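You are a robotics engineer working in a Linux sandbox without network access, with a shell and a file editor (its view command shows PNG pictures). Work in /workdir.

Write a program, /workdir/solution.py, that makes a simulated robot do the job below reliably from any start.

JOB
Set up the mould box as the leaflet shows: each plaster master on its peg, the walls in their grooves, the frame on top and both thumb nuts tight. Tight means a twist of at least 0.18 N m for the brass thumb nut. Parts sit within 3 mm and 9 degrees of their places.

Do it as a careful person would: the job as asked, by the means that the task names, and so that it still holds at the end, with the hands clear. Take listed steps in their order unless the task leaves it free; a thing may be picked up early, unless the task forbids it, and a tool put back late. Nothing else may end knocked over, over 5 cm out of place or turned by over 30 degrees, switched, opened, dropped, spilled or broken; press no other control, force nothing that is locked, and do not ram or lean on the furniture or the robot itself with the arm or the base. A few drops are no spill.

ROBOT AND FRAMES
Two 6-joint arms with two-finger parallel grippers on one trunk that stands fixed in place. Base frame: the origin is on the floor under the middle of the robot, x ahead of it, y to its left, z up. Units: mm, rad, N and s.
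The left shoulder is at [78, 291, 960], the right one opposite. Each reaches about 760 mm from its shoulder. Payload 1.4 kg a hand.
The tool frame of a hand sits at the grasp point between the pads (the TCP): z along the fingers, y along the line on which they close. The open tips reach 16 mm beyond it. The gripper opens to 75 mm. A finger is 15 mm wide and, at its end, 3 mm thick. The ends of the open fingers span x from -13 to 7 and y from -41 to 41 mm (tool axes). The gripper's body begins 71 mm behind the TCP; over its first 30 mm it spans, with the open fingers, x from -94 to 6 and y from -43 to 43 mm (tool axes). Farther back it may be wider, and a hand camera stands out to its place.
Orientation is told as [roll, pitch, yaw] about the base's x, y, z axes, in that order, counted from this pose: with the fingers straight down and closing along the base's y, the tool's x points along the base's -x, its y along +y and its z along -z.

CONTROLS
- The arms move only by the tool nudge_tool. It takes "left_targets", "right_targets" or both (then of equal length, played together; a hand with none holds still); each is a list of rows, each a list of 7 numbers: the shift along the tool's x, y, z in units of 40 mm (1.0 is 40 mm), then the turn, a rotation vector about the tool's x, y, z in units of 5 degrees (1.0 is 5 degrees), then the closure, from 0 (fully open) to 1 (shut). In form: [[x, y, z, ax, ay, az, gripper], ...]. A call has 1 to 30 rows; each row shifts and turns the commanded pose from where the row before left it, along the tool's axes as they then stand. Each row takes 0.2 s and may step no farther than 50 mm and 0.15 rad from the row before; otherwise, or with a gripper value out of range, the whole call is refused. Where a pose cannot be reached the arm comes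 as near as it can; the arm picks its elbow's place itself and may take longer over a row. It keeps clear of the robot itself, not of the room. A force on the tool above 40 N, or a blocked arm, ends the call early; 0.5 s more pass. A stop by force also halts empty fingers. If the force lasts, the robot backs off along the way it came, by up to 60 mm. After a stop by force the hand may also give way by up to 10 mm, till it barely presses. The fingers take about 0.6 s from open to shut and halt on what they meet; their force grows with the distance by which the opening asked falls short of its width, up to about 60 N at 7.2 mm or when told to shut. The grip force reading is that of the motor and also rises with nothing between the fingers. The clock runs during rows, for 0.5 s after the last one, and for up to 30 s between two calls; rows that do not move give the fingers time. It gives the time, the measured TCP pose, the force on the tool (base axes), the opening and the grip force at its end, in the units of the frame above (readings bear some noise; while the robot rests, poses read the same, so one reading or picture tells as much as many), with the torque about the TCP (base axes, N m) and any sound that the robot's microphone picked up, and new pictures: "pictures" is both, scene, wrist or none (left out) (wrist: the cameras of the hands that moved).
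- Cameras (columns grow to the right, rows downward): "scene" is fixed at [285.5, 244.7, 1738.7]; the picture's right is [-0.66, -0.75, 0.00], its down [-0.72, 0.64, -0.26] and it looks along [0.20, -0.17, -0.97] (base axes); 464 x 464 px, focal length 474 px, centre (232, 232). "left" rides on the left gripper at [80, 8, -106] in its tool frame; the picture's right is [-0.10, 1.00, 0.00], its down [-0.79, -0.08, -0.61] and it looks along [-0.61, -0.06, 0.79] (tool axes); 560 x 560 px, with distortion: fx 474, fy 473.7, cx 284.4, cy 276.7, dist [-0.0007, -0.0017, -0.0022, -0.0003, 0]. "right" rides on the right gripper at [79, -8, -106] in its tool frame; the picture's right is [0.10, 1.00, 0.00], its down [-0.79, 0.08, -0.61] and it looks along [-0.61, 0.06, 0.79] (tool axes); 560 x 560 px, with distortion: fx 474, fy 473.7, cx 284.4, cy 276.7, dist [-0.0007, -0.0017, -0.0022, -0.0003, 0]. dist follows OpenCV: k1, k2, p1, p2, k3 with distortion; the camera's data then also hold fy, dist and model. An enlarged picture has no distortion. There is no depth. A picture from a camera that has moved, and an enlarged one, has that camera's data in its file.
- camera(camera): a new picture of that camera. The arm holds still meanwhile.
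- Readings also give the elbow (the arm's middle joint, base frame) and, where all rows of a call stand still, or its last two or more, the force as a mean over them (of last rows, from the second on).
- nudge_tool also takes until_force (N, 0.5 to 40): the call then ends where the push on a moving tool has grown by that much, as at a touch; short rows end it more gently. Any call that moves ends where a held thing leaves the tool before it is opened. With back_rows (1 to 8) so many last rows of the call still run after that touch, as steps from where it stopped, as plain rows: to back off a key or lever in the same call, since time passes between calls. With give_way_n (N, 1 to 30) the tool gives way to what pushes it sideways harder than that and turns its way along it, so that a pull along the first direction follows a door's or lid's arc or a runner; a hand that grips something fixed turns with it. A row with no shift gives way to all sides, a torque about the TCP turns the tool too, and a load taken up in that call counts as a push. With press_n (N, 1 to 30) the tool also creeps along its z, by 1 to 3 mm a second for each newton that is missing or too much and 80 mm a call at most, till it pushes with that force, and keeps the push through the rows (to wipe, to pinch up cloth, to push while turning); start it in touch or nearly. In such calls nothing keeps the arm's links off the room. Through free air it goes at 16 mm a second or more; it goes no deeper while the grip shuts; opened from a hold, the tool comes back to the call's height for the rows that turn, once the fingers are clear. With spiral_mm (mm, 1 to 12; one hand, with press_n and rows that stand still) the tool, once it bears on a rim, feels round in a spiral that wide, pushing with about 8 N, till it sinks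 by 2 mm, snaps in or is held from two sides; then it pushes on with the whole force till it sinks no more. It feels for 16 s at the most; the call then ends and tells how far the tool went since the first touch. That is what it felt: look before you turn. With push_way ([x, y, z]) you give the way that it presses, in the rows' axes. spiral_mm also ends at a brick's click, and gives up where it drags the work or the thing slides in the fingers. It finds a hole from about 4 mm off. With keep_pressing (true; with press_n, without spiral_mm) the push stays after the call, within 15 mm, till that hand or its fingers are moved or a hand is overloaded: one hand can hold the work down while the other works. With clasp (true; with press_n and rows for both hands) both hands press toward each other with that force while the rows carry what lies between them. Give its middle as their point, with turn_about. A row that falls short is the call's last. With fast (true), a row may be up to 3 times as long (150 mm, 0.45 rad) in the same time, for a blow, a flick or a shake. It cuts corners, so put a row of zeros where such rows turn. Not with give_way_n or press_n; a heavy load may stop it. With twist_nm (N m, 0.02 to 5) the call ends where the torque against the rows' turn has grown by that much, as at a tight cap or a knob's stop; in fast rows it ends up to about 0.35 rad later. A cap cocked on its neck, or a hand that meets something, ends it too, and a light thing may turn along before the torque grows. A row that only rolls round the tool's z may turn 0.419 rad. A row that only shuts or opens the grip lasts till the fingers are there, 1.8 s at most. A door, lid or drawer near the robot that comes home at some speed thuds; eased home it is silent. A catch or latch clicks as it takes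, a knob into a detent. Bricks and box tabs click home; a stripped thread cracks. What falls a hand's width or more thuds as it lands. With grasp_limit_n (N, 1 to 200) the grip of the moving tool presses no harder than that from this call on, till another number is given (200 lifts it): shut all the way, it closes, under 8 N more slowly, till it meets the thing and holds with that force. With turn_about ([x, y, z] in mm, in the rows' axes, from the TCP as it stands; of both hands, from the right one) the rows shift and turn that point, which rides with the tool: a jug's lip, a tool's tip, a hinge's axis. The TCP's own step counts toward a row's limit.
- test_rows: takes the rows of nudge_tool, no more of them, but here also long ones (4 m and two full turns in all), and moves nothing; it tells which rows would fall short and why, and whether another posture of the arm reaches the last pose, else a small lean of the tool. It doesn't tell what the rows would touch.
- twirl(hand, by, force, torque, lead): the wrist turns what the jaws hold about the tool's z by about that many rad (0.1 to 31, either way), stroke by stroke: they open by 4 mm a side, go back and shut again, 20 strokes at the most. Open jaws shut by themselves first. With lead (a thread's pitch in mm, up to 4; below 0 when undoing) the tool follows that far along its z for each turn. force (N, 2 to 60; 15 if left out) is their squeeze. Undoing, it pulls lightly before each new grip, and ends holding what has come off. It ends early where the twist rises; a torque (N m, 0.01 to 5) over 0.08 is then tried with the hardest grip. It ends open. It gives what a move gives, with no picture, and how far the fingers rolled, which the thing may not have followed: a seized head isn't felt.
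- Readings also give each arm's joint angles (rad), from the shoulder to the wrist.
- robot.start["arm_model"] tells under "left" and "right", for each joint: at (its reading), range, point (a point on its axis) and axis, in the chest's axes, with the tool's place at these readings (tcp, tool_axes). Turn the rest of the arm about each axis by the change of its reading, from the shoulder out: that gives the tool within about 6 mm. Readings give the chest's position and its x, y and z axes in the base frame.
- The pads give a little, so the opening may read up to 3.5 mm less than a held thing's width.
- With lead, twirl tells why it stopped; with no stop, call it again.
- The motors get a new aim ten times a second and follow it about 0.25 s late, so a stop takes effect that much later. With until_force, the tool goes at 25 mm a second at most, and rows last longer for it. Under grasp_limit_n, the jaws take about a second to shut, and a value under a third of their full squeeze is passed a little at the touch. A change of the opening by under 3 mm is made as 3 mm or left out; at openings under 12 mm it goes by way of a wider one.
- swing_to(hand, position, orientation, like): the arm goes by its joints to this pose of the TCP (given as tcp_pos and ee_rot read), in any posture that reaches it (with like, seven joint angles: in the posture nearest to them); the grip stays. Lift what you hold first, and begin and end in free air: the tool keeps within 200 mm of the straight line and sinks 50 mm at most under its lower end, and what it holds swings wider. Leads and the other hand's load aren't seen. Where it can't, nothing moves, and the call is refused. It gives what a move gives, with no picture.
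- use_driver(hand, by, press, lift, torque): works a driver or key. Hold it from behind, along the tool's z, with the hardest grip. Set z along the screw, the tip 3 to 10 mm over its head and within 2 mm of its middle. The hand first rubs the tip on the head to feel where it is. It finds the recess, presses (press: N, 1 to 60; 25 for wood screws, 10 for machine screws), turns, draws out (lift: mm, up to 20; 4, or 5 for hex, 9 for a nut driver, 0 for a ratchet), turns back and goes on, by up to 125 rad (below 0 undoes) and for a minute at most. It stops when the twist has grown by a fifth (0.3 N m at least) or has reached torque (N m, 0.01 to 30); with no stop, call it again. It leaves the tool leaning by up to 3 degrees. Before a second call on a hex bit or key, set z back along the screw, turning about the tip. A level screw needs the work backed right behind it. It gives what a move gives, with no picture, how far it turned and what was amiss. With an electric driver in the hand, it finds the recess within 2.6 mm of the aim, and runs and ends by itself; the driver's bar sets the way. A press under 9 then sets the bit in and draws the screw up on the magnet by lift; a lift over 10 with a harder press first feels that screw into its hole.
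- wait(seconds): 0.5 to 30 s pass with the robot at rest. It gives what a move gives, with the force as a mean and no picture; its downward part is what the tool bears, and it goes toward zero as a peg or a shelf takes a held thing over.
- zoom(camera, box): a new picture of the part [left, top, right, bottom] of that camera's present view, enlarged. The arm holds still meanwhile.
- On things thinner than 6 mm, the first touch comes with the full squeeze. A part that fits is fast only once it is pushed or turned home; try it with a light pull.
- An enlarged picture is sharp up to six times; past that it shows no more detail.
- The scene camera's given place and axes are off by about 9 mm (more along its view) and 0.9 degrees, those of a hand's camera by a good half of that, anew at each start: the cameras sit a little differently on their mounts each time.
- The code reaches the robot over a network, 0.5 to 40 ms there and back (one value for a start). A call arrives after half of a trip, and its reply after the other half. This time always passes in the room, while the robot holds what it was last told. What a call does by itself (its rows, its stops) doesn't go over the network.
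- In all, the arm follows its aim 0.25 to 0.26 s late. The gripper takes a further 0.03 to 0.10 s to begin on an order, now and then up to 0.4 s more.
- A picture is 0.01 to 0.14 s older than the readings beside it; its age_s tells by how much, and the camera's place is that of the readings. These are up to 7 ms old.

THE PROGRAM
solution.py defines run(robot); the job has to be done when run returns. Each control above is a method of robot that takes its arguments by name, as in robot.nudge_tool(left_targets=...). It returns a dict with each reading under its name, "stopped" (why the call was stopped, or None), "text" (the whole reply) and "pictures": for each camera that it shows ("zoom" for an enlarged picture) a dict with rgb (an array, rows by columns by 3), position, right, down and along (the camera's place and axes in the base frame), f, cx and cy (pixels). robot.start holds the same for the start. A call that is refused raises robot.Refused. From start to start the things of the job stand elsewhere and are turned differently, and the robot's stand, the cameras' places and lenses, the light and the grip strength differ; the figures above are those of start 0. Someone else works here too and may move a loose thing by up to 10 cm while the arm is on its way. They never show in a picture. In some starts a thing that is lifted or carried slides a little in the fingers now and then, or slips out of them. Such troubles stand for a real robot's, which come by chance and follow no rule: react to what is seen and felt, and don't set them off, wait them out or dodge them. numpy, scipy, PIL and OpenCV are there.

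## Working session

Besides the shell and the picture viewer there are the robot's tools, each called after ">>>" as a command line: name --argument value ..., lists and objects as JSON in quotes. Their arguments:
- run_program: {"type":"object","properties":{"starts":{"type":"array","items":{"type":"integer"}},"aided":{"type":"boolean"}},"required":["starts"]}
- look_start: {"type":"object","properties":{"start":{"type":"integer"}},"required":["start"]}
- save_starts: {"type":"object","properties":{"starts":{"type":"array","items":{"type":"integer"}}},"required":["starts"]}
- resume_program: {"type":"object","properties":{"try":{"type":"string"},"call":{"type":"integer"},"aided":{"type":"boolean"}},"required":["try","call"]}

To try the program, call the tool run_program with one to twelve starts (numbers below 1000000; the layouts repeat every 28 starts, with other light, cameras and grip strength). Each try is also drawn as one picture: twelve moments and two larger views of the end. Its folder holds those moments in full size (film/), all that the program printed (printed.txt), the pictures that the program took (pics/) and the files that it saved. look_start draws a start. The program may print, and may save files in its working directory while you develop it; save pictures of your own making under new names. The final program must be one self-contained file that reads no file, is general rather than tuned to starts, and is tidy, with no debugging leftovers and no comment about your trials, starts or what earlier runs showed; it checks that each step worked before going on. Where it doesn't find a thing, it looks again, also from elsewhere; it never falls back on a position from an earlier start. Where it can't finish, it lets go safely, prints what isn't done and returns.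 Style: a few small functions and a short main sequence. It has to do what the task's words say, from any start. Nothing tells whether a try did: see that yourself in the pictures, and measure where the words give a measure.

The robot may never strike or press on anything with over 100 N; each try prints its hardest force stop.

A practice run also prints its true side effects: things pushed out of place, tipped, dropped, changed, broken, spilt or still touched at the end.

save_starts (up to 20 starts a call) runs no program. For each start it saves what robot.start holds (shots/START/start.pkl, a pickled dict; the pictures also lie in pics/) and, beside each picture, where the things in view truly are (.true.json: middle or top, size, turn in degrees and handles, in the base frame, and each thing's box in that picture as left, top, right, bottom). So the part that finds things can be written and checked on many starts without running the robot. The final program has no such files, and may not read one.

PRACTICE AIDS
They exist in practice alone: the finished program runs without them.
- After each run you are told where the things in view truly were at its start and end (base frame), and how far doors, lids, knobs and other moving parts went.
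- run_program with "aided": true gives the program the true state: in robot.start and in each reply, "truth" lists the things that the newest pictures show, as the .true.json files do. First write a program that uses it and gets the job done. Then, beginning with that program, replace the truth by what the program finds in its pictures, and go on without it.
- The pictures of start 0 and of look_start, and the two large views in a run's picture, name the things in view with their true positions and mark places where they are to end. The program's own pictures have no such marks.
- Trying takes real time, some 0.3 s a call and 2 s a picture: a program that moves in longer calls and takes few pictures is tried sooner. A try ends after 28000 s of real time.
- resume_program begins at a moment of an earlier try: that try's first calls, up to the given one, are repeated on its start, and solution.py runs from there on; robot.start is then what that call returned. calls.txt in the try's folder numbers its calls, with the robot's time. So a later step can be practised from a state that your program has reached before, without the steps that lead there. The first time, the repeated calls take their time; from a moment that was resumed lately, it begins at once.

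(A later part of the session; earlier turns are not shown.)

```bash
cd /workdir; cat src/c_shape.py
```

```text
# ---------------------------------------------------------------- shapes

GREY = np.array([[1, 1, 1]]) / 3
BLUE = np.array([[0, 0, 1], [-1, 0, 1]])
BRASS = np.array([[0.5, 0.5, 0], [0.7, 0.5, -1.2]])
WOOD = np.array([[1, 0, -1]])
METAL = np.array([[1, 1, 1], [-0.5, -0.5, -0.5]]) / 3
CORNERS = np.array(list(itertools.product((-1, 1), repeat=3)))


def oblong(a, b):
    return [(-a, -b), (a, -b), (a, b), (-a, b)]


def ring(radius, count, x=0.0):
    turn = (np.arange(count) + 0.5) * 2 * np.pi / count
    return np.c_[x + radius * np.cos(turn), radius * np.sin(turn)]


def mirrored(half):
    """An outline from its half at x > 0."""
    return [*half, *[(-x, y) for x, y in half[::-1]]]


def block(a, b, low, high, x=0.0, y=0.0):
    """A box as its middle and its half sizes."""
    return np.array([[x, y, (low + high) / 2], [a, b, (high - low) / 2]])


def segment(a, b, out, first, second):
    """Points along an edge, each with its direction, its outward side and its two faces' normals."""
    a, b = np.array(a, float), np.array(b, float)
    length = norm(b - a)
    count = int(np.clip(length / 1.5, 1, 12 + length / 5))
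    share = 0.5 + (np.arange(count) - (count - 1) / 2) / count * max(1 - 1.5 / length, 0)
    return [np.array([a + s * (b - a), (b - a) / length, out, first, second]) for s in share]


def prism(outline, high, low=None):
    """The edges of an upright prism with an anticlockwise outline; without low, of its top alone."""
    corner = np.c_[outline, np.zeros(len(outline))]
    after = np.roll(corner, -1, 0)
    side = np.cross(after - corner, UP) / norm(after - corner)[:, None]
    edges = []
    for a, b, n, before in zip(corner, after, side, np.roll(side, 1, 0)):
        edges += segment(a + UP * high, b + UP * high, n, UP, n)
        if low is not None:
            edges += segment(a + UP * low, b + UP * low, -UP, -UP, n)
            edges += segment(a + UP * low, a + UP * high, n + before, before, n)
    return edges


class Shape:
    """Edges that show in pictures, the colours that tell them, and boxes that stand for the bulk."""

    def __init__(self, edges, boxes, colours, period, rough=0.0, rim_only=False):
        self.edges, self.boxes, self.colours = np.array(edges), np.array(boxes), colours
        self.period, self.rough, self.rim_only = period, rough, rim_only
        corners = (self.boxes[:, None, 0] + self.boxes[:, None, 1] * CORNERS).reshape(-1, 3)
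        self.size = corners.max(0)


def plaster(outlines, boxes, period):
    """The masters' edges are rounded, so their outline lies a little inside their boxes."""
    return Shape(sum((prism(o, high - 0.5, low + 0.5) for o, low, high in outlines), []),
                 boxes, GREY, period, rough=0.4, rim_only=True)


PLATE_TOP, GROOVE_FLOOR, WALL_HEIGHT, STUD_X, STUD_TOP, PEG_TOP = 14.0, 8.0, 44.0, 81.0, 72.0, 20.0
GROOVE = mirrored([(68.5, -42.5), (68.5, -35.5), (62.5, -35.5), (62.5, 35.5), (68.5, 35.5), (68.5, 42.5)])
PLATE = Shape(prism(oblong(98, 62), 14) + prism(GROOVE[::-1], 14) + prism(oblong(55.5, 35.5), 14),
              [block(98, 62, 0, 14), block(3, 3, 14, 72, -81), block(3, 3, 14, 72, 81)], GREY, 2 * np.pi)
LONG_WALL = Shape(prism(mirrored([(55.5, -3), (55.5, -0.5), (62.5, -0.5), (62.5, -3), (68, -3), (68, 3)]), 44),
                  [block(68, 3, 0, 44)], BLUE, 2 * np.pi)
SHORT_WALL = Shape(prism(oblong(38, 3), 44), [block(38, 3, 0, 44)], BLUE, np.pi)
FRAME = Shape(prism(mirrored([(68, -46), (68, -15), (92, -15), (92, 15), (68, 15), (68, 46)]), 6)
              + prism(oblong(53, 33)[::-1], 6) + prism(ring(3.75, 8, 81)[::-1], 6) + prism(ring(3.75, 8, -81)[::-1], 6),
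              [block(68, 6.5, 0, 6, 0, 39.5 * s) for s in (1, -1)] + [block(7.5, 46, 0, 6, 60.5 * s) for s in (1, -1)]
              + [block(12, 15, 0, 6, 80 * s) for s in (1, -1)], METAL, np.pi)
NUT = Shape(prism(ring(13.5, 12), 15) + prism(ring(3.3, 8)[::-1], 15), [block(12, 12, 0, 15)], BRASS, np.pi / 6)
HOLDER = Shape(prism(oblong(50, 85), 19), [block(50, 85, 0, 19)], WOOD, np.pi)
REST = Shape(prism(oblong(66, 6), 5), [block(6, 50, 0, 14, 60 * s) for s in (1, -1)] + [block(66, 6, 0, 5)], WOOD, np.pi)
WALL_BLOCK = plaster([(oblong(18.6, 6.1), 0, 19)], [block(19, 6.5, 0, 19)], np.pi)
DOUBLE_STEP = plaster([(oblong(12.1, 12.1), 0, 12), (np.add(oblong(12.1, 5.85), (0, 6.25)), 11, 22)],
                      [block(12.5, 12.5, 0, 12), block(12.5, 6.25, 12, 22, 0, 6.25)], 2 * np.pi)
COLUMN = Shape(prism(ring(10.3, 12), 24, 0), [block(9, 9, 0, 24)], GREY, np.pi / 6, rough=0.2, rim_only=True)
FLOOR = plaster([(oblong(12.1, 12.1), 0, 12)], [block(12.5, 12.5, 0, 12)], np.pi / 2)

FINGER_Z = np.array([16, 15, 10, 0, -10, -20, -30, -40, -57, -71])
FINGER_BACK = np.array([-5, -6, -10.9, -19.2, -25.4, -31.8, -36.7, -48, -75, -94])
FINGER_THICK = np.array([2.6, 2.8, 3.6, 5.45, 7.1, 11.1, 15.4, 19.5, 27, 30])


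def finger_outline(width):
    """The edges of the fingers as the hand's camera sees them."""
    edges = []
    for s in (1, -1):
        inner = np.c_[FINGER_BACK, np.zeros(10), FINGER_Z][5::-1]
        outer = np.c_[np.full(10, 6), FINGER_THICK, FINGER_Z][:8]
        line = (np.r_[inner, [[6, 0, 16]], outer] + [0, width / 2, 0]) * [1, s, 1]
        outs = [(0, -s, 0)] * 6 + [(1, 0, 1)] + [(0, s, 0)] * 7
        for a, b, out in zip(line, line[1:], outs):
            edges += segment(a, b, out, -UP, -UP)
    return Shape(edges, [block(0, 0, 0, 0)], -GREY, 0)


def hand_solids(width):
    """The corners of convex pieces that hide things from the hand's camera, in tool axes."""
    solids = [CORNERS * [70, 120, 20] + [-42, 0, -87]]
    for s, part in itertools.product((1, -1), (slice(0, 5), slice(4, 10))):
        solids.append([(x, s * (width / 2 + y), z + 1) for z, back, thick in np.c_[FINGER_Z, FINGER_BACK, FINGER_THICK][part]
                       for x in (7, back - 1) for y in (-0.6, thick + 1)])
    return solids


def box_planes(T, box):
    normals = np.r_[T[:3, :3].T, -T[:3, :3].T]
    return np.c_[normals, -normals @ at(T, box[0]) - np.tile(box[1], 2)]


def hidden(eye, points, solids, beyond=1.0):
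    """Which points lie behind a solid, given by its planes."""
    found = np.zeros(len(points), bool)
    for planes in solids:
        rate, room = (points - eye) @ planes[:, :3].T, -(planes[:, :3] @ eye + planes[:, 3])
        t = room / np.where(abs(rate) < 1e-9, 1e-9, rate)
        found |= np.where(rate < 0, t, 0).max(1) < np.where(rate >= 0, t, beyond).min(1).clip(None, beyond)
    return found


# ---------------------------------------------------------------- laying shapes on pictures

def visible_edges(shape, T, view, solids):
    """Which edge points of a shape show in a view."""
    eye, P = at(inv(T), view.T[:3, 3]), shape.edges[:, 0]
    facing = np.einsum("nfk,nk->nf", shape.edges[:, 3:], eye - P) > 0
    shown = facing.any(1)
    if shape.rim_only:
        own = [box_planes(np.eye(4), box - [[0], [1.7]]) for box in shape.boxes]
        shown &= ~facing.all(1) & ~hidden(eye, P, own, 9)
    return shown & view.shows(at(T, P), solids)


def edge_misses(shape, T, view, shown, reach):
    """For edge points: their places, how their pixels move, the way (px) to the likeliest edge, its contrast."""
    P, along, out = at(T, shape.edges[shown, 0]), *(shape.edges[shown, k] @ T[:3, :3].T for k in (1, 2))
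    u = view.project(P)
    tangent = view.project(P + along) - u
    tangent /= norm(tangent)[:, None] + 1e-9
    normal = tangent[:, ::-1] * [1, -1]
    moves = np.stack([((view.project(P + e * 0.1) - u) * normal).sum(1) * 10 for e in np.eye(3)], 1)
    sign = np.where((moves * out).sum(1) < 0, -1, 1)[:, None]
    normal, moves = normal * sign, moves * sign
    span = max(reach * np.median(norm(moves)), 2.0)
    step = max(0.5, span / 16)
    offsets = np.arange(-int(span / step) - 5, int(span / step) + 6) * step
    line = u[:, None] + offsets[:, None] * normal[:, None]
    profile = sum(view.sample(view.smooth, line + k * tangent[:, None]) for k in (-1.5, 0, 1.5)) / 3
    level = profile.mean(2)
    tones = profile @ shape.colours.T
    drop = (tones[:, :-4] + tones[:, 1:-3] - tones[:, 3:-1] - tones[:, 4:]).max(2) / 2
    offsets, floor = offsets[3:-3], np.minimum(level[:, 1:-5], level[:, 5:-1])
    before, middle, after = drop[:, :-2], drop[:, 1:-1], drop[:, 2:]
    contrast = np.maximum(middle, 0) / (np.maximum(middle, 0) + 0.15 * floor + 5)
    merit = contrast ** 2 * (middle >= before) * (middle >= after) * np.exp(-0.7 * (offsets / span) ** 2)
    best = np.arange(len(P)), merit.argmax(1)
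    bend = np.minimum(before + after - 2 * middle, -1e-6)[best]
    miss = offsets[best[1]] + step * np.clip((before - after)[best] / (2 * bend), -1, 1)
    return P, moves, miss, contrast[best] * (merit[best] > 0)


def fit(shape, T, views, spread, reach=4.0, solids=(), about=None):
    """The pose near T that lays a shape on the views' edges, and which share of its edges is found there.

    The spread tells how far it may shift along and turn about the axes of the pose about.
    """
    about = T if about is None else about
    spread, held, change = np.array(spread, float), inv(about) @ T, np.zeros(6)
    reaches = [r for r in reach * 0.6 ** np.arange(8) if r > 1.2] + [1.2, 1.0]
    for k, r in enumerate(reaches):
        if k in (0, len(reaches) - 2):
            sights = [(v, visible_edges(shape, T, v, solids)) for v in views]
            sights = [(v, shown) for v, shown in sights if shown.sum() > 3]
        if sum(shown.sum() for _, shown in sights) < 12:
            return T, 0.0
        P, moves, miss, contrast = map(np.concatenate, zip(*(edge_misses(shape, T, *s, r) for s in sights)))
        pivot = nudged(about, change)
        push = moves @ pivot[:3, :3]
        J = np.c_[push, np.cross(at(inv(pivot), P), push)] * spread
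        noise = np.hypot(0.7, (0.1 + shape.rough) * norm(moves))
        step = np.zeros(6)
        for wide in (0.6, 0.35, 0.25):
            weight = contrast ** 2 / noise ** 2 / (1 + ((miss - J @ step) / np.maximum(noise, wide * r * norm(moves))) ** 2) ** 2
            weight = weight * 0.3
            step = np.linalg.solve((J.T * weight) @ J + np.eye(6), (J.T * weight) @ miss - change / np.maximum(spread, 1e-9))
        change = change + step * spread
        T = nudged(about, change) @ held
    agrees = np.exp(-0.5 * ((miss - J @ step) / (1.3 * noise)) ** 2)
    return T, float((agrees * np.minimum(contrast / 0.6, 1)).mean())


def true_mount(views, mount):
    """The camera's true place on the hand, from the open fingers' outline in the mean of several views."""
    mean = copy.copy(views[0])
    mean.smooth = (np.mean([np.log(v.smooth + 10) for v in views], axis=0) - 3) * 110
    mean.T, mean.hand, shape = mount, [], finger_outline(JAW)
    shifts = [mount[:3, :3] @ (x, y, 0) for x in (-6, 0, 6) for y in (-6, 0, 6)]
    fits = [fit(shape, pose(s), [mean], [5, 5, 5, 0.006, 0.006, 0.006], 6, about=mount) for s in shifts]
    T, score = max(fits, key=lambda f: f[1])
    return inv(T) @ mount, score
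```

```bash
cd /workdir; cat src/d_hand.py src/e_find.py src/dbg.py dev/build.sh
```

```text
# ---------------------------------------------------------------- arms

UPPER_ARM, FOREARM, ELBOW_BEND, WRIST = 264.0, 252.26, 0.24, 74.0
TOOL_OFFSET = np.array([44.0, 0.0, 166.3])
LOWEST = np.array([-2.5, -1.45, 0.30, -1.50, 0.3, -2.02])
HIGHEST = np.array([2.9, 2.0, 2.95, 1.50, 2.85, 2.02])
STICTION = np.array([0.008, 0.027, 0.011, 0.013, 0.013, 0.013])
SAG = np.array([0.0, 0.004, 0.0, 0.0, 0.0, 0.0])
LOOSENESS = np.r_[0.003, 0.004, 0.004, 0.008, 0.006, 0.006]
JAW = 75.0


def forward(q, side):
    """The tool's pose for joint angles q, and its Jacobian; side is 1 for the left arm, -1 for the right."""
    heading, pitch = -side * q[0], q[1] + q[2] + q[3]
    out = np.array([np.cos(heading), np.sin(heading), 0])
    links = [(UPPER_ARM, q[1]), (FOREARM, q[1] + q[2] - ELBOW_BEND), (WRIST, pitch)]
    points = np.cumsum([[60, 300 * side, 960], 20 * out]
                       + [length * (out * np.sin(a) + UP * np.cos(a)) for length, a in links], axis=0)
    last = rot(UP * heading) @ rot([0, pitch - np.pi, 0])
    R = last @ rot([side * (q[4] - np.pi / 2), 0, 0]) @ rot(UP * side * q[5]) @ DOWN
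    p = points[4] + R @ TOOL_OFFSET
    axes = np.array([-side * UP, last[:, 1], last[:, 1], last[:, 1], side * last[:, 0], -side * R[:, 2]])
    return pose(p, R), np.c_[np.cross(axes, p - points[[0, 1, 2, 3, 4, 4]]), axes].T


def inverse(T, side):
    """Joint angles for a tool pose, and how far (mm) the arm is from being stretched out."""
    w = T[:3, 3] - T[:3, :3] @ TOOL_OFFSET - [60, 300 * side, 960]
    heading = np.arctan2(w[1], w[0])
    R = rot(-UP * heading) @ T[:3, :3]
    pitch, swing = np.arctan2(R[0, 2], R[2, 2]) % (2 * np.pi), np.arcsin(np.clip(R[1, 2], -1, 1))
    rest = rot([-swing, 0, 0]) @ rot([0, np.pi - pitch, 0]) @ R @ DOWN
    r, z = np.hypot(w[0], w[1]) - 20 - WRIST * np.sin(pitch), w[2] - WRIST * np.cos(pitch)
    span = np.hypot(r, z)
    elbow = np.arccos(np.clip((span ** 2 - UPPER_ARM ** 2 - FOREARM ** 2) / (2 * UPPER_ARM * FOREARM), -1, 1))
    shoulder = np.arctan2(r, z) - np.arctan2(FOREARM * np.sin(elbow), UPPER_ARM + FOREARM * np.cos(elbow))
    q = [-side * heading, shoulder, elbow + ELBOW_BEND, pitch - shoulder - elbow - ELBOW_BEND,
         np.pi / 2 + side * swing, side * np.arctan2(rest[1, 0], rest[0, 0])]
    return np.array(q), UPPER_ARM + FOREARM - span


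class Arm:
    """One arm: where its tool truly is, and moves that allow for the friction of its joints."""

    def __init__(self, robot, name):
        self.robot, self.name, self.side = robot, name, 1 if name == "left" else -1
        self.closure = 0.0
        self.read(robot.start)
        self.mount = inv(self.told) @ View(robot.start["pictures"][name]).T
        self.error = np.zeros(15)
        self.doubt = np.diag(np.r_[0.012, 0.012, 0.012, 0.04, 0.03, 0.05, 20, 20, 3, [4] * 3, [0.008] * 3] ** 2)
        self.seen_at = self.q
        self.aim = self.told

    def read(self, reply):
        def get(key):
            return np.array(reply[f"{self.name}_{key}"], float)

        self.told = pose(get("tcp_pos"), Rotation.from_euler("xyz", get("ee_rot")).as_matrix() @ DOWN)
        self.width, self.push = float(get("width")), np.r_[get("force"), get("torque")]
        q = np.delete(get("joint angles"), 2)
        T, J = forward(q, self.side)
        trust = np.array([10, 10, 10, 2e3, 2e3, 2e3])
        J = J * trust[:, None]
        self.q = q + np.linalg.solve(J.T @ J + np.eye(6) * 1600 ** 2, J.T @ (gap(T, self.told) * trust))

    # The error holds six joint offsets, a shift of the arm's foot and a pose error of the tool.

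    def true_pose(self, q, error=None):
        e = self.error if error is None else error
        return nudged(pose(e[6:9]) @ forward(q + e[:6], self.side)[0], e[9:])

    def joints(self, T):
        e = self.error
        q, spare = inverse(pose(-e[6:9]) @ T @ inv(nudged(np.eye(4), e[9:])), self.side)
        return q - e[:6], spare

    @property
    def tool(self):
        return self.true_pose(self.q)

    def slack(self, T):
        """How easily the arm takes a pose: below zero it is out of reach."""
        q, spare = self.joints(T)
        return min(spare - 4, 200 * (q - LOWEST).min(), 200 * (HIGHEST - q).min())

    def correct(self, J, miss, noise):
        """A Kalman step on the error."""
        gain = self.doubt @ J.T @ np.linalg.inv(J @ self.doubt @ J.T + noise)
        self.error = self.error + gain @ miss
        self.doubt = self.doubt - gain @ J @ self.doubt

    def calibrate(self, views):
        """Finds where the camera truly sits from the open fingers in these views."""
        mount, score = true_mount(views, self.mount)
        note(self.name, "mount", (inv(self.mount) @ mount)[:3, 3], score)  #dbg
        self.error[9:] = gap(np.eye(4), nudged(np.eye(4), self.error[9:]) @ self.mount @ inv(mount))
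        self.mount = mount
        self.correct(np.eye(15)[9:], -self.error[9:], np.diag(np.r_[[1.0] * 3, [0.006] * 3] ** 2))
        for view in views:
            view.hide_hand(mount, JAW)

    def learn(self, camera, information):
        """Corrects the error by a true pose of the camera."""
        moved = np.minimum(abs(self.q - self.seen_at) / 0.03 + 0.3, 1) + abs(self.q - self.seen_at)
        self.doubt[:6, :6] += np.diag((LOOSENESS * moved) ** 2)
        self.seen_at = self.q
        for_now = self.tool @ self.mount
        J = np.array([gap(for_now, self.true_pose(self.q, self.error + 1e-4 * e) @ self.mount) * 1e4
                      for e in np.eye(15)]).T
        self.correct(J, gap(for_now, camera), 0.2 * np.linalg.inv(information + 1e-6 * np.eye(6)))

    def look(self):
        """A picture from the hand's camera, placed by the mat's grid."""
        return self.place_view(View(self.robot.camera(camera=self.name)["pictures"][self.name]))

    def place_view(self, view):
        view.T = self.tool @ self.mount
        found = mat_pose(view)
        before = view.T  #dbg
        if found:
            self.learn(*found)
        view.T = found[0] if found else view.T
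        view.hide_hand(self.mount, self.width)
        keep_view(self, view, before, found)  #dbg
        return view

    def zoom(self, view, box):
        """An enlarged part of a view that was just taken."""
        close = View(self.robot.zoom(camera=self.name, box=[int(b) for b in box])["pictures"]["zoom"])
        close.T = view.T
        keep_view(self, close, view.T, None)  #dbg
        return close

    def swing(self, q):
        """Goes to joint angles q by an absolute command, so that the aim is known afterwards."""
        self.aim = forward(q, self.side)[0]
        angles = Rotation.from_matrix(self.aim[:3, :3] @ DOWN).as_euler("xyz")
        self.read(self.robot.swing_to(hand=self.name, position=self.aim[:3, 3].tolist(), orientation=angles.tolist()))

    def rows(self, aims):
        rows = []
        for q in aims:
            T = forward(q - SAG, self.side)[0]
            whole = gap(self.aim, T)
            parts = int(max(norm(whole[:3]) / 49, norm(whole[3:]) / 0.148)) + 1
            for _ in range(parts):
                R = self.aim[:3, :3]
                step = np.r_[R.T @ whole[:3], R.T @ whole[3:]] / parts
                rows.append([*(step[:3] / 40).tolist(), *(np.degrees(step[3:]) / 5).tolist(), self.closure])
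                self.aim = nudged(self.aim, step)
        return rows

    def play(self, aims, **options):
        """Commands these joint angles one after the other."""
        rows = self.rows(aims)
        for k in range(0, len(rows), 30):
            reply = self.robot.nudge_tool(**{f"{self.name}_targets": rows[k:k + 30]}, **options)
            self.read(reply)
            if reply["stopped"] or "out of reach" in reply["text"]:
                note("STOP", reply["stopped"], reply["text"][-300:])  #dbg
                self.swing(self.q - SAG)
                return False
        return True

    def follow(self, path, **options):
        """Follows joint angles with each joint led by its stiction, then eases off."""
        path = np.array([self.q, *path])
        lead = STICTION * np.clip(np.diff(path, axis=0) / 0.003, -1, 1)
        led = path[1:] + lead
        return self.play([*led, led[-1], path[-1]], **options)

    def line(self, T, step=20.0):
        """Joint angles along the straight way to a pose."""
        start = self.tool
        whole = gap(start, T)
        count = int(max(norm(whole[:3]) / step, norm(whole[3:]) / 0.1)) + 1
        return [self.joints(pose(start[:3, 3] + s * whole[:3], rot(s * whole[3:]) @ start[:3, :3]))[0]
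                for s in np.arange(1, count + 1) / count]

    def arc(self, T):
        """Joint angles along a sweep to a pose, with the height changing evenly."""
        goal, start = self.joints(T)[0], self.tool
        count = int(max(norm(gap(start, T)[:3]) / 38, abs(goal - self.q).max() / 0.125)) + 1
        path = []
        for s in np.r_[np.arange(1, count) / count, 1 - 0.25 / count, 1]:
            between = self.true_pose(self.q + s * (goal - self.q))
            between[2, 3] = start[2, 3] + s * (T[2, 3] - start[2, 3])
            path.append(np.clip(self.joints(between)[0], LOWEST, HIGHEST))
        return path

    def go(self, T, step=20.0):
        done = self.follow(self.line(T, step))
        note(self.name, "go", T[:3, 3], "miss", gap(self.tool, T)[:3], (self.q - self.joints(T)[0]) * 1e3)  #dbg
        return done

    def travel(self, T):
        done = self.follow(self.arc(T))
        note(self.name, "travel", T[:3, 3], "miss", gap(self.tool, T)[:3], (self.q - self.joints(T)[0]) * 1e3)  #dbg
        return done

    def settle(self, T, point=(0, 0, 0), within=(0.4, 1.5, 0.015), tries=5):
        """Pulses the joints till a point of the tool is where pose T has it: sideways, in height, in turn."""
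        limits = np.array([within[0], within[0], within[1], within[2], within[2], within[2]])
        for _ in range(tries):
            here = self.tool @ pose(point)
            miss = gap(here, T @ pose(point)) / limits
            if max(norm(miss[:2]), abs(miss[2:]).max()) < 1:
                return True
            J = np.array([gap(here, self.true_pose(self.q + 1e-4 * e) @ pose(point)) * 1e4 for e in np.eye(6)]).T
            J /= limits[:, None]
            free = np.ones(6, bool)
            for least in ([0, 0.005, 0, 0, 0, 0], [0.002, 0.005, 0.006, 0, 0, 0], [0.002, 0.005, 0.006, 0.001, 0.001, 0.002], 0):
                change = np.zeros(6)
                change[free] = np.linalg.solve(J[:, free].T @ J[:, free] + 1e3 * np.eye(free.sum()), J[:, free].T @ miss)
                free &= abs(change) >= least
            goal = self.q + change
            led = goal + np.sign(change) * (STICTION + [0, 0.003, 0.003, 0, 0, 0])
            was = self.q  #dbg
            self.play([led, led, goal])
            note("  pulse", miss * limits, "want", change * 1e3, "got", (self.q - was) * 1e3)  #dbg
        return False

    def grip(self, width, **options):
        self.closure = float(np.clip(1 - width / JAW, 0, 1))
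        reply = self.robot.nudge_tool(**{f"{self.name}_targets": [[0] * 6 + [self.closure]]}, **options)
        self.read(reply)
        note(self.name, "grip", width, "->", self.width, reply[f"{self.name}_grasp_force"])  #dbg


# ---------------------------------------------------------------- finding things

CELL = 2.0
MAP_X, MAP_Y = np.arange(120, 900, CELL), np.arange(-460, 640, CELL)
MAP = np.stack(np.meshgrid(MAP_X, MAP_Y, indexing="ij"), -1)
ON_TABLE = (20, 20, 0, 0, 0, 0.3)


def slopes(views, shape, z):
    """A map of which way the shape's colour falls off at height z, as complex numbers."""
    points = np.dstack([MAP, np.full(MAP.shape[:2], z)])
    total, weights = 0, 0.02
    for view in views:
        tone = (view.smooth @ shape.colours[-1 if shape.colours is BLUE else 0]).astype("f4")
        pixels = view.project(points)
        level, tone = (cv2.GaussianBlur(view.sample(i, pixels), (0, 0), 0.7) for i in (view.smooth.mean(2), tone))
        gx, gy = np.gradient(tone)
        weight = view.sample(view.clear, pixels) * np.minimum(400 / norm(points - view.T[:3, 3]), 1.2) ** 4
        total = total - weight * (gx + 1j * gy) / (np.hypot(gx, gy) + 0.06 * level + 2)
        weights = weights + weight
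    return total / weights


def matches(field, places, outs, turns):
    """For each cell, how well an outline fits the slopes at its best turn, and that turn."""
    spectrum = fft.fft2(field.astype("c8"))
    best, turned = np.full(field.shape, -1.0), np.zeros(field.shape)
    for turn in turns:
        spots = places * np.exp(1j * turn) / CELL
        kernel = np.zeros(field.shape, "c8")
        np.add.at(kernel, (np.round(spots.real).astype(int), np.round(spots.imag).astype(int)), outs * np.exp(1j * turn))
        score = fft.ifft2(spectrum * fft.fft2(kernel).conj()).real / len(places)
        turned[score > best] = turn
        best = np.maximum(best, score)
    return best, turned


def peaks(score, count, apart):
    score, found = score.copy(), []
    for _ in range(count):
        found.append(np.unravel_index(score.argmax(), score.shape))
        score[norm(MAP - MAP[found[-1]]) < apart] = -1
    return found


def covered(things, margin):
    """The cells near the things' footprints."""
    mask = np.zeros(MAP.shape[:2], bool)
    for shape, T in things:
        mask |= (abs((MAP - T[:2, 3]) @ T[:2, :2]) < shape.size[:2] + margin).all(2)
    return mask


def find_flat(shape, views, foot, allowed, count=1):
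    """Poses of things with a flat top whose foot is at a given height."""
    field = slopes(views, shape, foot + shape.edges[0, 0, 2])
    turns = np.arange(0, np.pi, 2.5 / shape.size[0])
    score, turned = matches(field, shape.edges[:, 0] @ [1, 1j, 0], shape.edges[:, 2] @ [1, 1j, 0], turns)
    fits = [fit(shape, flat(*MAP[p], turned[p], foot), views, ON_TABLE) for p in peaks(score * allowed, count + 2, 25)]
    return sorted(fits, key=lambda f: -f[1])[:count]


def find_leaflet(views):
    """The pose of the leaflet's lower edge; its x points into the leaflet."""
    places = 1j * np.arange(-210, 210, 3.0)
    score, turned = matches(slopes(views, PLATE, TABLE + 3), places, -np.ones(len(places)), np.arange(-0.5, 0.5, 0.012))
    p = peaks(score * (MAP[..., 0] > 500) * (MAP[..., 0] < 890), 1, 0)[0]
    return flat(*MAP[p], turned[p]), score[p]


def best_turn(shape, T, views, turns, reach=4.0, solids=()):
    fits = [fit(shape, T @ flat(0, 0, turn, 0), views, ON_TABLE, reach, solids) for turn in turns]
    return max(fits, key=lambda f: f[1])


def nearest_views(views, T, count=3):
    seeing = [v for v in views if v.shows(at(T, CORNERS * [12, 12, 8] + [0, 0, 10])).all()]
    return sorted(seeing, key=lambda v: norm(v.T[:3, 3] - T[:3, 3]))[:count]


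def brassy(view, T):
    points = np.r_[np.c_[ring(9, 12), np.full(12, 15)], np.c_[ring(13, 12), np.full(12, 8)]]
    colours = view.sample(view.smooth, view.project(at(T, points)))
    return np.mean(colours[:, 2] < 0.6 * colours[:, 0] - 4)


def find_small(shapes, views, allowed, solids=()):
    """Poses and scores for small things of the given shapes that stand on the table."""
    circle = np.concatenate([ring(r, 40) @ [1, 1j] for r in (9, 11, 13, 15)])
    score = np.maximum(*(matches(slopes(views, s, TABLE + 11), circle, circle / abs(circle), [0])[0] for s in (FLOOR, NUT)))
    score = cv2.GaussianBlur(score, (0, 0), 1.5) * allowed
    spots = [flat(*MAP[p]) for p in peaks(score, len(shapes) + 4, 26)]
    table = []
    for T in spots:
        near = nearest_views(views, T)
        brass = bool(near) and np.mean([brassy(v, T) for v in near]) > 0.15
        fits = {s: best_turn(s, T, near, np.arange(0, s.period - 0.01, np.pi / 6), 6, solids) if brass == (s is NUT) else (T, 0.0)
                for s in set(shapes)}
        table.append([fits[s] for s in shapes])
    rows, columns = linear_sum_assignment([[-f[1] for f in row] for row in table])
    return [table[rows[k]][columns[k]] for k in np.argsort(columns)]


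def front_ahead(T, views):
    """The plate's pose, turned so that its white lettering is at -y."""
    strip = np.stack(np.meshgrid(np.arange(-22, 22), np.arange(-57, -47), [PLATE_TOP]), -1).reshape(-1, 3)
    turns, busy = [T, T @ flat(0, 0, np.pi, 0)], []
    for points in (at(U, strip) for U in turns):
        greys = [v.sample(v.rgb, v.project(points)).mean(-1) for v in views if v.shows(points).all()]
        busy.append(np.median([g.std() / g.mean() for g in greys] or [0.06]))
    return turns[int(np.argmax(busy))], busy


import pickle, time
np.set_printoptions(precision=2, suppress=True, linewidth=220)
_LOG = open("log.txt", "w")
_V = []
_ROBOT = []
def note(*a):
    print("[%d|%.0f]" % (_ROBOT[0].calls, _ROBOT[0].t) if _ROBOT else "", *[round(float(x), 2) if isinstance(x, (float, np.floating)) else x for x in a], file=_LOG, flush=True)
def keep_view(arm, view, before, found):
    n = len(_V); _V.append(1); view.n = n
    cv2.imwrite(f"v{n:03d}.png", view.rgb[:, :, ::-1])
    pickle.dump(dict(K=view.K, dist=view.dist, T=view.T, name=arm.name, q=arm.q, width=arm.width, tool=arm.tool, mount=arm.mount, told=arm.told,
                     found=found is not None, truth=_ROBOT[0].truth if _ROBOT else None), open(f"v{n:03d}.pkl", "wb"))
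    g = gap(before, view.T)
    if view.f < 500: note(arm.name, "VIEW", n, "grid" if found else "NOGRID", getattr(view, "grid", None), "innov", g[:3], np.degrees(g[3:]), "at tcp", gap(before @ inv(arm.mount), arm.tool)[:3])
class Spy:
    def __init__(s, robot):
        s.robot, s.calls, s.t, s.start, s.Refused = robot, 0, robot.start["t"], robot.start, robot.Refused
        s.truth = robot.start.get("truth"); _ROBOT[:] = [s]
    def __getattr__(s, name):
        def call(**k):
            r = getattr(s.robot, name)(**k); s.calls += 1; s.t = r.get("t", s.t)
            if r.get("truth") and r.get("pictures"): s.truth = r["truth"]
            odd = [l for l in r["text"].split("\n") if not l.startswith(("left_", "right_", "t:", "chest", "truth")) and "joints allow" not in l]
            if name not in ("camera", "zoom") and (odd or r.get("stopped")): note("   TEXT", name, r.get("stopped"), odd)
            return r
        return call
def truly(name, k=0):
    t = [t for t in _ROBOT[0].truth or [] if name in t["name"]]
    return t[k] if len(t) > k else None
#!/bin/bash
# build.sh [experiment file] : dev build with logging;  build.sh final : the clean program
cd /workdir
if [ "$1" = final ]; then cat src/[a-z]_*.py | grep -v '#dbg$' > solution.py
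else cat src/[a-z]_*.py src/dbg.py $1 > solution.py; fi
python3 -m py_compile solution.py && rm -rf __pycache__
```

```bash
cd /workdir; cat dev/lib.py dev/tfind.py dev/e6.py dev/m2.py; ls runs/012_start2; cat runs/012_start2/log.txt | head -50
```

```text
import sys,glob,pickle,cv2,numpy as np,os,time
exec(''.join(open(f).read() for f in sorted(glob.glob('/workdir/src/[a-z]_*.py'))))
np.set_printoptions(precision=2, suppress=True, linewidth=200)
def note(*a): pass
def load(R,n):
    d=pickle.load(open(f'{R}/v{n:03d}.pkl','rb'));K=d['K'];T=d['T']
    v=View(dict(rgb=cv2.imread(f'{R}/v{n:03d}.png')[:,:,::-1].copy(),f=K[0,0],fy=K[1,1],cx=K[0,2]+.5,cy=K[1,2]+.5,dist=d['dist'],position=T[:3,3],right=T[:3,0],down=T[:3,1],along=T[:3,2]))
    v.d=d;v.n=n;v.width=d['width'];return v
def tri(obs):
    A=np.zeros((3,3));b=np.zeros(3);L=[]
    for v,p in obs:
        d=v.T[:3,:3]@v.rays([p])[0];d/=norm(d);M=np.eye(3)-np.outer(d,d);A+=M;b+=M@v.T[:3,3];L.append((M,v.T[:3,3]))
    X=np.linalg.solve(A,b);return X,np.array([norm(M@(X-c)) for M,c in L])
def rect(v,T,x0,x1,y0,y1,s):
    X,Y=np.meshgrid(np.arange(x0,x1,1/s),np.arange(y1,y0,-1/s))
    P=at(T,np.stack([X,Y,0*X],-1));u=v.project(P)
    return cv2.remap(v.rgb,u.astype('f4'),None,cv2.INTER_CUBIC)[:,:,::-1].copy()
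sys.path.insert(0,'/workdir/dev')
from pl import *

def overlay(v,items,solids=(),box=None,k=1):
    im=v.rgb[:,:,::-1].copy();o=np.zeros(2)
    if box is not None:
        o=np.array(box[:2]).astype(int).clip(0,560-box[2]);im=im[o[1]:o[1]+box[2],o[0]:o[0]+box[2]]
    im=cv2.resize(im,None,fx=k,fy=k,interpolation=cv2.INTER_CUBIC)
    for sh,T in items:
        for q in (v.project(at(T,sh.edges[visible_edges(sh,T,v,solids),0]))-o+.5)*k-.5: cv2.circle(im,tuple((q*16).round().astype(int).tolist()),10,(0,0,255),-1,cv2.LINE_AA,4)
    return im
exec(open('/workdir/dev/lib.py').read())
import json
M=pickle.load(open('data/mounts.pkl','rb'))
def truth(s):
    out={}
    for f in glob.glob(f'shots/{s}/pics/*.true.json'):
        j=json.load(open(f));j=j if isinstance(j,list) else [x for x in j.values() if isinstance(x,list)][0]
        for t in j: out[(t['name'],tuple(t.get('centre',[0])))]=t
    return list(out.values())
def cmp(TR,name,T,sc,per):
    c=[t for t in TR if name in t['name']]
    if not c: return f'{name}: ? {sc:.2f}'
    t=min(c,key=lambda t:norm(T[:2,3]-t['centre'][:2]));d=T[:2,3]-t['centre'][:2]-[-12,15]
    return f"{name}: {d[0]:.0f},{d[1]:.0f},{np.degrees(wrap(yaw_of(T)-np.radians(t['yaw']),per)):.0f} s{sc:.2f}"
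for s in map(int,sys.argv[1:]):
    V=[load(f'runs/011_start{s}',n) for n in range(2,14)];t0=time.time();TR=truth(s)
    for v in V: v.hide_hand(M[s,v.d['name']],75)
    L,ls=find_leaflet(V);ok=(MAP-L[:2,3])@L[:2,0]<-5;ok|=abs((MAP-L[:2,3])@L[:2,1])>260
    out=[f'leaflet {L[:2,3]} {np.degrees(yaw_of(L)):.0f} {ls:.2f}'];known=[]
    for nm,sh,foot,cnt in (('plate',PLATE,740,1),('frame',FRAME,754,1),('holder',HOLDER,740,1),('long',LONG_WALL,745,2),('short',SHORT_WALL,745,2)):
        al=ok&~covered([k for k in known if k[0] is LONG_WALL],8)
        for T,sc in find_flat(sh,V,foot,al,cnt):
            if nm=='plate': T,b=front_ahead(T,V);out.append(str(np.round(b,2)))
            known.append((sh,T));out.append(cmp(TR,nm,T,sc,np.pi if nm!='plate' else 2*np.pi))
    t1=time.time()
    S=[WALL_BLOCK,DOUBLE_STEP,COLUMN,FLOOR,NUT,NUT]
    sol=[box_planes(T,b) for sh,T in known for b in sh.boxes]
    for nm,sh,(T,sc) in zip(('block','step','column','floor','nut','nut'),S,find_small(S,V,ok&~covered(known,6),sol)): out.append(cmp(TR,nm,T,sc,sh.period))
    print(s,' | '.join(out),f'{t1-t0:.0f}s {time.time()-t1:.0f}s',flush=True)
S=[(260,110,990,-1.5,0),(340,220,1020,-1.2,.2),(340,330,990,-1.2,.2),(420,165,1020,0,.2),(520,165,990,0,.4),(520,385,990,0,.4),(420,385,990,.8,.2),(260,275,990,1.5,0),(280,385,990,.4,0)]
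def run(robot):
    robot=Spy(robot);L,R=Arm(robot,'left'),Arm(robot,'right')
    for a in (L,R):
        a.place_view(View(robot.start['pictures'][a.name]));a.swing(a.q)
        R.error[6:8]=L.error[6:8] if a is L else R.error[6:8]
    R.travel(downward((240,-380,960),0))
    for a,o in ((L,R),(R,L)):
        V=[]
        for x,y,z,yaw,lean in S:
            a.travel(downward((x,y*a.side,z),yaw*a.side,lean));V.append(a.look())
        note('error',a.error[:6]*1e3,a.error[6:12],a.error[12:]*1e3)
        a.calibrate(V)
        note('error',a.error[:6]*1e3,a.error[6:12],a.error[12:]*1e3)
        a.travel(downward((240,380*a.side,960),0));a.look()
import sys,cv2,numpy as np
# m2.py out cols size run n n n
out,cols,S,R=sys.argv[1],int(sys.argv[2]),int(sys.argv[3]),sys.argv[4]
ims=[]
for n in sys.argv[5:]:
    i=cv2.imread(f'{R}/v{int(n):03d}.png')
    if i is None: continue
    i=cv2.resize(i,(S,S),interpolation=cv2.INTER_AREA);cv2.putText(i,n,(4,16),0,.55,(0,255,255),1);ims.append(i)
while len(ims)%cols: ims.append(np.zeros_like(ims[0]))
cv2.imwrite(out,np.vstack([np.hstack(ims[i:i+cols]) for i in range(0,len(ims),cols)]))
calls.txt
film
film.png
log.txt
pics
printed.txt
solution.py
v000.pkl
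v000.png
v001.pkl
v001.png
v002.pkl
v002.png
v003.pkl
v003.png
v004.pkl
v004.png
v005.pkl
v005.png
v006.pkl
v006.png
v007.pkl
v007.png
v008.pkl
v008.png
v009.pkl
v009.png
v010.pkl
v010.png
v011.pkl
v011.png
v012.pkl
v012.png
v013.pkl
v013.png
v014.pkl
v014.png
v015.pkl
v015.png
v016.pkl
v016.png
v017.pkl
v017.png
v018.pkl
v018.png
v019.pkl
v019.png
v020.pkl
v020.png
v021.pkl
v021.png
[0|0] left VIEW 0 grid (548, 0.84) innov [-11.94  19.61  -0.21] [-1.37  0.03 -2.92] at tcp [-12.34  13.1   -0.07]
[1|1] right VIEW 1 grid (1083, 0.94) innov [-5.39 12.46 -2.2 ] [-0.51 -3.46 -1.59] at tcp [1.42 9.35 2.79]
[3|5] right travel [ 240. -380.  960.] miss [-0.37  0.51 -2.92] [  1.94 -13.26  -0.82  -1.54   5.6    3.97]
[4|9] left travel [260. 110. 990.] miss [0.49 1.65 3.59] [ 1.06  9.78  2.58 -5.4  -6.28  2.67]
[5|9] left VIEW 2 grid (548, 0.88) innov [ 2.36 -2.83  2.45] [ 0.74 -0.28 -0.07] at tcp [ 2.85 -1.41  1.4 ]
[6|11] left travel [ 340.  220. 1020.] miss [ 1.82 -0.85 -0.51] [ 0.68 -8.35  7.42 -0.25  2.68  1.62]
[7|11] left VIEW 3 grid (474, 0.88) innov [-0.34  0.79 -0.18] [ 0.06 -0.32 -0.19] at tcp [-0.15  0.77 -0.06]
[8|13] left travel [340. 330. 990.] miss [ 1.43 -0.15 -3.93] [ -0.25 -14.37  -0.12   3.65   0.87   2.05]
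[9|13] left VIEW 4 grid (558, 0.94) innov [0.49 2.11 0.01] [ 0.1  -0.01  0.13] at tcp [ 0.72  2.31 -0.15]
[10|17] left travel [ 420.  165. 1020.] miss [ 0.55 -0.72  1.67] [-1.97  2.01  3.76  0.79 -3.37 -5.88]
[11|17] left VIEW 5 grid (679, 0.87) innov [-0.65 -3.69 -0.79] [-0.9  -0.44  0.04] at tcp [ 0.04 -5.05  0.12]
[12|19] left travel [520. 165. 990.] miss [2.12 0.06 3.48] [ 0.39 -2.54 16.73 -2.76 -2.37  3.11]
[13|19] left VIEW 6 grid (616, 0.89) innov [-0.21 -1.03 -0.48] [-0.09  0.19 -0.14] at tcp [-0.48 -1.4  -0.87]
[14|22] left travel [520. 385. 990.] miss [ 1.11 -0.75  3.69] [-1.73  1.62 10.6  -3.76  1.14  2.18]
[15|22] left VIEW 7 grid (769, 0.98) innov [0.37 0.84 0.45] [-0.26  0.13  0.18] at tcp [0.19 0.88 0.2 ]
[16|24] left travel [420. 385. 990.] miss [-0.23  0.72 -1.26] [ 3.12 -5.39  2.72 -3.86  1.67 -4.29]
[17|24] left VIEW 8 grid (903, 0.99) innov [ 0.74 -1.84 -0.62] [ 0.15 -0.46 -0.31] at tcp [ 1.79 -2.    0.16]
[18|27] left travel [260. 275. 990.] miss [ 0.88 -0.9  -5.07] [ -4.21 -16.53  -7.65   7.72  -0.03  -8.12]
[19|27] left VIEW 9 grid (539, 0.86) innov [-0.1   1.13 -1.93] [ 0.53 -0.5   0.01] at tcp [ 0.83  2.12 -1.02]
[20|31] left travel [280. 385. 990.] miss [-0.09  0.65  2.3 ] [ 5.76 12.16 -1.34  3.46  7.65 11.14]
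[21|31] left VIEW 10 grid (875, 0.93) innov [-1.48 -0.47  0.42] [-0.4   0.11  0.13] at tcp [-1.72 -1.08  0.13]
[21|31] error [ -3.5    1.86   2.15   3.71  -4.42 -53.26] [-11.84  11.45  -0.69   0.3   -0.42  -2.3 ] [10.16 -0.51  1.5 ]
[21|31] left mount [-0.55 -1.93  0.11] 0.76
[21|31] error [ -4.62   3.93  -6.71   9.81  -4.22 -56.84] [-12.08  11.45   0.28  -0.77   0.11  -0.93] [ 2.54 -0.44  1.22]
[22|33] left travel [240. 380. 960.] miss [-0.58 -0.13 -3.53] [ -0.36 -11.78  -5.75   3.4    0.85   6.06]
[23|33] left VIEW 11 grid (711, 0.86) innov [-0.42  0.81  0.16] [-0.06 -0.08  0.13] at tcp [-0.26  0.85  0.29]
[24|38] right travel [ 260. -110.  990.] miss [2.51 1.04 3.31] [-1.56  3.01 10.62  1.1  -9.54 -5.53]
[25|38] right VIEW 12 grid (435, 0.86) innov [-7.45 -3.   -0.23] [-0.22  0.36 -0.25] at tcp [-7.76 -3.37 -0.47]
[26|41] right travel [ 340. -220. 1020.] miss [-0.58  1.59  1.3 ] [-2.89  1.53  3.54 -2.94  3.9  -4.65]
[27|41] right VIEW 13 grid (561, 0.87) innov [ 2.19 -0.25  1.37] [0.23 0.25 0.31] at tcp [1.24 0.27 1.6 ]
[28|43] right travel [ 340. -330.  990.] miss [-0.91  1.02 -2.46] [-0.75 -4.39 -4.72 -0.93  4.35  3.82]
[29|43] right VIEW 14 grid (675, 0.95) innov [-0.5  -0.24 -0.8 ] [ 0.25  0.06 -0.04] at tcp [-0.53  0.13 -0.4 ]
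[30|47] right travel [ 420. -165. 1020.] miss [ 0.89 -0.11  1.35] [-0.17  4.96 -2.2   6.03 -2.94 -1.57]
[31|47] right VIEW 15 grid (790, 0.9) innov [ 1.45  0.58 -0.42] [ 0.04 -0.37 -0.04] at tcp [2.04 0.56 0.23]
[32|49] right travel [ 520. -165.  990.] miss [ 0.81  1.52 -0.11] [-2.88  1.26 -3.75  7.23 -2.47 -6.46]
[33|49] right VIEW 16 grid (727, 0.93) innov [-0.69  0.71 -0.27] [0.01 0.12 0.12] at tcp [-0.84  0.96 -0.5 ]
[34|51] right travel [ 520. -385.  990.] miss [0.3  3.78 2.42] [-6.41  7.01 -3.34  1.17  3.73  0.21]
[35|51] right VIEW 17 grid (554, 0.96) innov [-0.58 -1.27 -0.19] [ 0.35  0.15 -0.28] at tcp [-0.74 -1.38 -0.44]
[36|54] right travel [ 420. -385.  990.] miss [ 0.03 -0.56 -2.27] [ 1.19 -2.49 -5.35  5.11 -0.24  0.63]
[37|54] right VIEW 18 grid (583, 0.95) innov [-0.11  1.26  0.04] [ 0.07 -0.3   0.29] at tcp [0.68 1.71 0.36]
[38|57] right travel [ 260. -275.  990.] miss [ 1.62  0.11 -5.2 ] [ -2.03 -16.55  -7.58  12.    -0.64  -1.31]
[39|57] right VIEW 19 grid (508, 0.93) innov [-1.16  0.51 -2.12] [-0.63 -0.53  0.11] at tcp [ 0.02 -0.76 -0.99]
[40|60] right travel [ 280. -385.  990.] miss [0.88 1.58 2.01] [-2.94  8.19  0.4   1.41  7.06  2.68]
[41|60] right VIEW 20 grid (565, 0.9) innov [ 0.8  -0.36 -0.16] [0.59 0.14 0.06] at tcp [ 0.54  0.9  -0.59]
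[41|60] error [ 11.06  -4.52   7.86 -39.04  29.75  36.73] [-20.05  14.07   1.03  -2.8    5.97  -3.98] [-5.51 -6.85 -0.16]
[41|60] right mount [5.11 3.46 0.18] 0.86
[41|60] error [ 11.51  -3.14   3.43 -36.37  29.16  38.05] [-20.4   14.05   1.64  -0.13   0.28  -0.46] [-3.34 -4.39  0.1 ]
[42|63] right travel [ 240. -380.  960.] miss [-0.59  1.21 -2.78] [ -3.63 -13.68  -0.72  -3.66   1.2    2.14]
[43|63] right VIEW 21 grid (605, 0.9) innov [-0.59 -0.14  0.18] [ 0.07 -0.08 -0.28] at tcp [-0.43 -0.36  0.32]
```

```bash
cd /workdir; python3 dev/m2.py v/a.png 6 330 runs/012_start2 2 3 4 5 6 7 8 9 10 12 13 14 15 16 17 18 19 20; cat dev/pl.py; cat shots/2/pics/000_scene.true.json | head -c 2500
```

```text
import numpy as np,cv2
def jet(c,lo=None,hi=None):
    c=np.asarray(c,float);lo=c.min() if lo is None else lo;hi=c.max() if hi is None else hi
    return cv2.applyColorMap((np.clip((c-lo)/(hi-lo+1e-9),0,1)*255).astype('u1')[:,None],cv2.COLORMAP_JET)[:,0]
def scat(x,y,c=None,yl=None,xl=None,W=560,H=400,title='',r=1,line=False):
    x=np.asarray(x,float);y=np.asarray(y,float)
    im=np.full((H,W,3),255,'u1');xl=xl or (x.min(),x.max()+1e-9);yl=yl or (y.min(),y.max()+1e-9)
    U=lambda x:40+(x-xl[0])/(xl[1]-xl[0])*(W-50);V=lambda y:H-20-(y-yl[0])/(yl[1]-yl[0])*(H-40)
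    for t in np.linspace(*xl,6): cv2.line(im,(int(U(t)),20),(int(U(t)),H-20),(220,220,220));cv2.putText(im,'%.4g'%t,(int(U(t))-15,H-5),0,.4,(0,0,0))
    for t in np.linspace(*yl,5): cv2.line(im,(40,int(V(t))),(W-10,int(V(t))),(220,220,220));cv2.putText(im,'%.3g'%t,(0,int(V(t))+4),0,.4,(0,0,0))
    col=jet(c) if c is not None else np.zeros((len(x),3))
    if line: cv2.polylines(im,[np.c_[U(x),V(y)].astype(int)],False,(170,170,170))
    for a,b,k in zip(U(x),V(y),col): cv2.circle(im,(int(a),int(b)),r-1 if r==1 else r,tuple(int(v) for v in k),-1)
    cv2.putText(im,title,(45,14),0,.5,(0,0,0))
    return im
def tile(ims,cols,path='v/a.png'):
    H=max(i.shape[0] for i in ims);W=max(i.shape[1] for i in ims)
    ims=[cv2.copyMakeBorder(np.ascontiguousarray(i),0,H-i.shape[0],0,W-i.shape[1],0) for i in ims]
    while len(ims)%cols: ims.append(np.zeros_like(ims[0]))
    cv2.imwrite(path,np.vstack([np.hstack(ims[i:i+cols]) for i in range(0,len(ims),cols)]))
{"time_s": 0.0, "things": [{"name": "grooved mould plate", "centre": [557.0, 92.0, 776.0], "size": [196.0, 124.0, 72.0], "yaw": -79.0, "tilt": 0, "foot_top_z": [740.0, 812.0], "box": [174, 169, 281, 267]}, {"name": "wall block master", "centre": [683.0, 126.0, 749.0], "size": [38.0, 13.0, 19.0], "yaw": 45.0, "tilt": 0, "foot_top_z": [740.0, 759.0], "box": [180, 168, 198, 181]}, {"name": "double step master", "centre": [724.0, 362.0, 751.0], "size": [25.0, 25.0, 22.0], "yaw": -51.0, "tilt": 0, "foot_top_z": [740.0, 762.0], "box": [73, 194, 90, 211]}, {"name": "fluted column master", "centre": [413.0, 196.0, 752.0], "size": [21.0, 21.0, 24.0], "yaw": 174.0, "tilt": 0, "foot_top_z": [740.0, 764.0], "box": [207, 292, 218, 304]}, {"name": "floor square master", "centre": [382.0, 119.0, 746.0], "size": [25.0, 25.0, 12.0], "yaw": 131.0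, "tilt": 0, "foot_top_z": [740.0, 752.0], "box": [245, 288, 260, 304]}, {"name": "long mould wall", "centre": [596.0, 360.0, 767.0], "size": [136.0, 6.0, 44.0], "yaw": -72.0, "tilt": 0, "foot_top_z": [745.0, 789.0], "box": [74, 227, 131, 277]}, {"name": "short mould wall", "centre": [517.0, 334.0, 767.0], "size": [76.0, 6.0, 44.0], "yaw": -72.0, "tilt": 0, "foot_top_z": [745.0, 789.0], "box": [113, 265, 145, 295]}, {"name": "long mould wall", "centre": [556.0, 347.0, 767.0], "size": [136.0, 6.0, 44.0], "yaw": -72.0, "tilt": 0, "foot_top_z": [745.0, 789.0], "box": [87, 241, 144, 292]}, {"name": "short mould wall", "centre": [477.0, 321.0, 767.0], "size": [76.0, 6.0, 44.0], "yaw": -72.0, "tilt": 0, "foot_top_z": [745.0, 789.0], "box": [126, 280, 159, 310]}, {"name": "clamping frame", "centre": [559.0, -189.0, 757.0], "size": [184.0, 92.0, 6.0], "yaw": -84.0, "tilt": 0, "foot_top_z": [754.0, 760.0], "box": [304, 130, 380, 194]}, {"name": "brass thumb nut", "centre": [403.0, -48.0, 747.0], "size": [27.0, 27.0, 15.0], "yaw": 37.0, "tilt": 0, "foot_top_z": [740.0, 755.0], "box": [313, 245, 327, 259]}, {"name": "brass thumb nut", "centre": [442.0, 120.0, 747.0], "size": [27.0, 27.0, 15.0], "yaw": 175.0, "tilt": 0, "foot_top_z": [740.0, 755.0], "box": [233, 263, 247, 277]}, {"name": "ribbed parts rest", "centre": [559.0, -189.0, 747.0], "size": [132.0, 100.0, 14.0], "yaw": -84.0, "tilt": 0, "foot_top_z": [740.0, 754.0], "box": [304, 131, 379, 197]}, {"name": "door", "centre": [-100.0, 672.0, 999.0], "handles": [[172.0, 592.0, 978.0]], "moves": "turns", "axis": [0.0, 0.0, -1.0], "pivot": [-492.0, 648.0, 1000.0], "now": 0.0, "shut_open": [0.
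```

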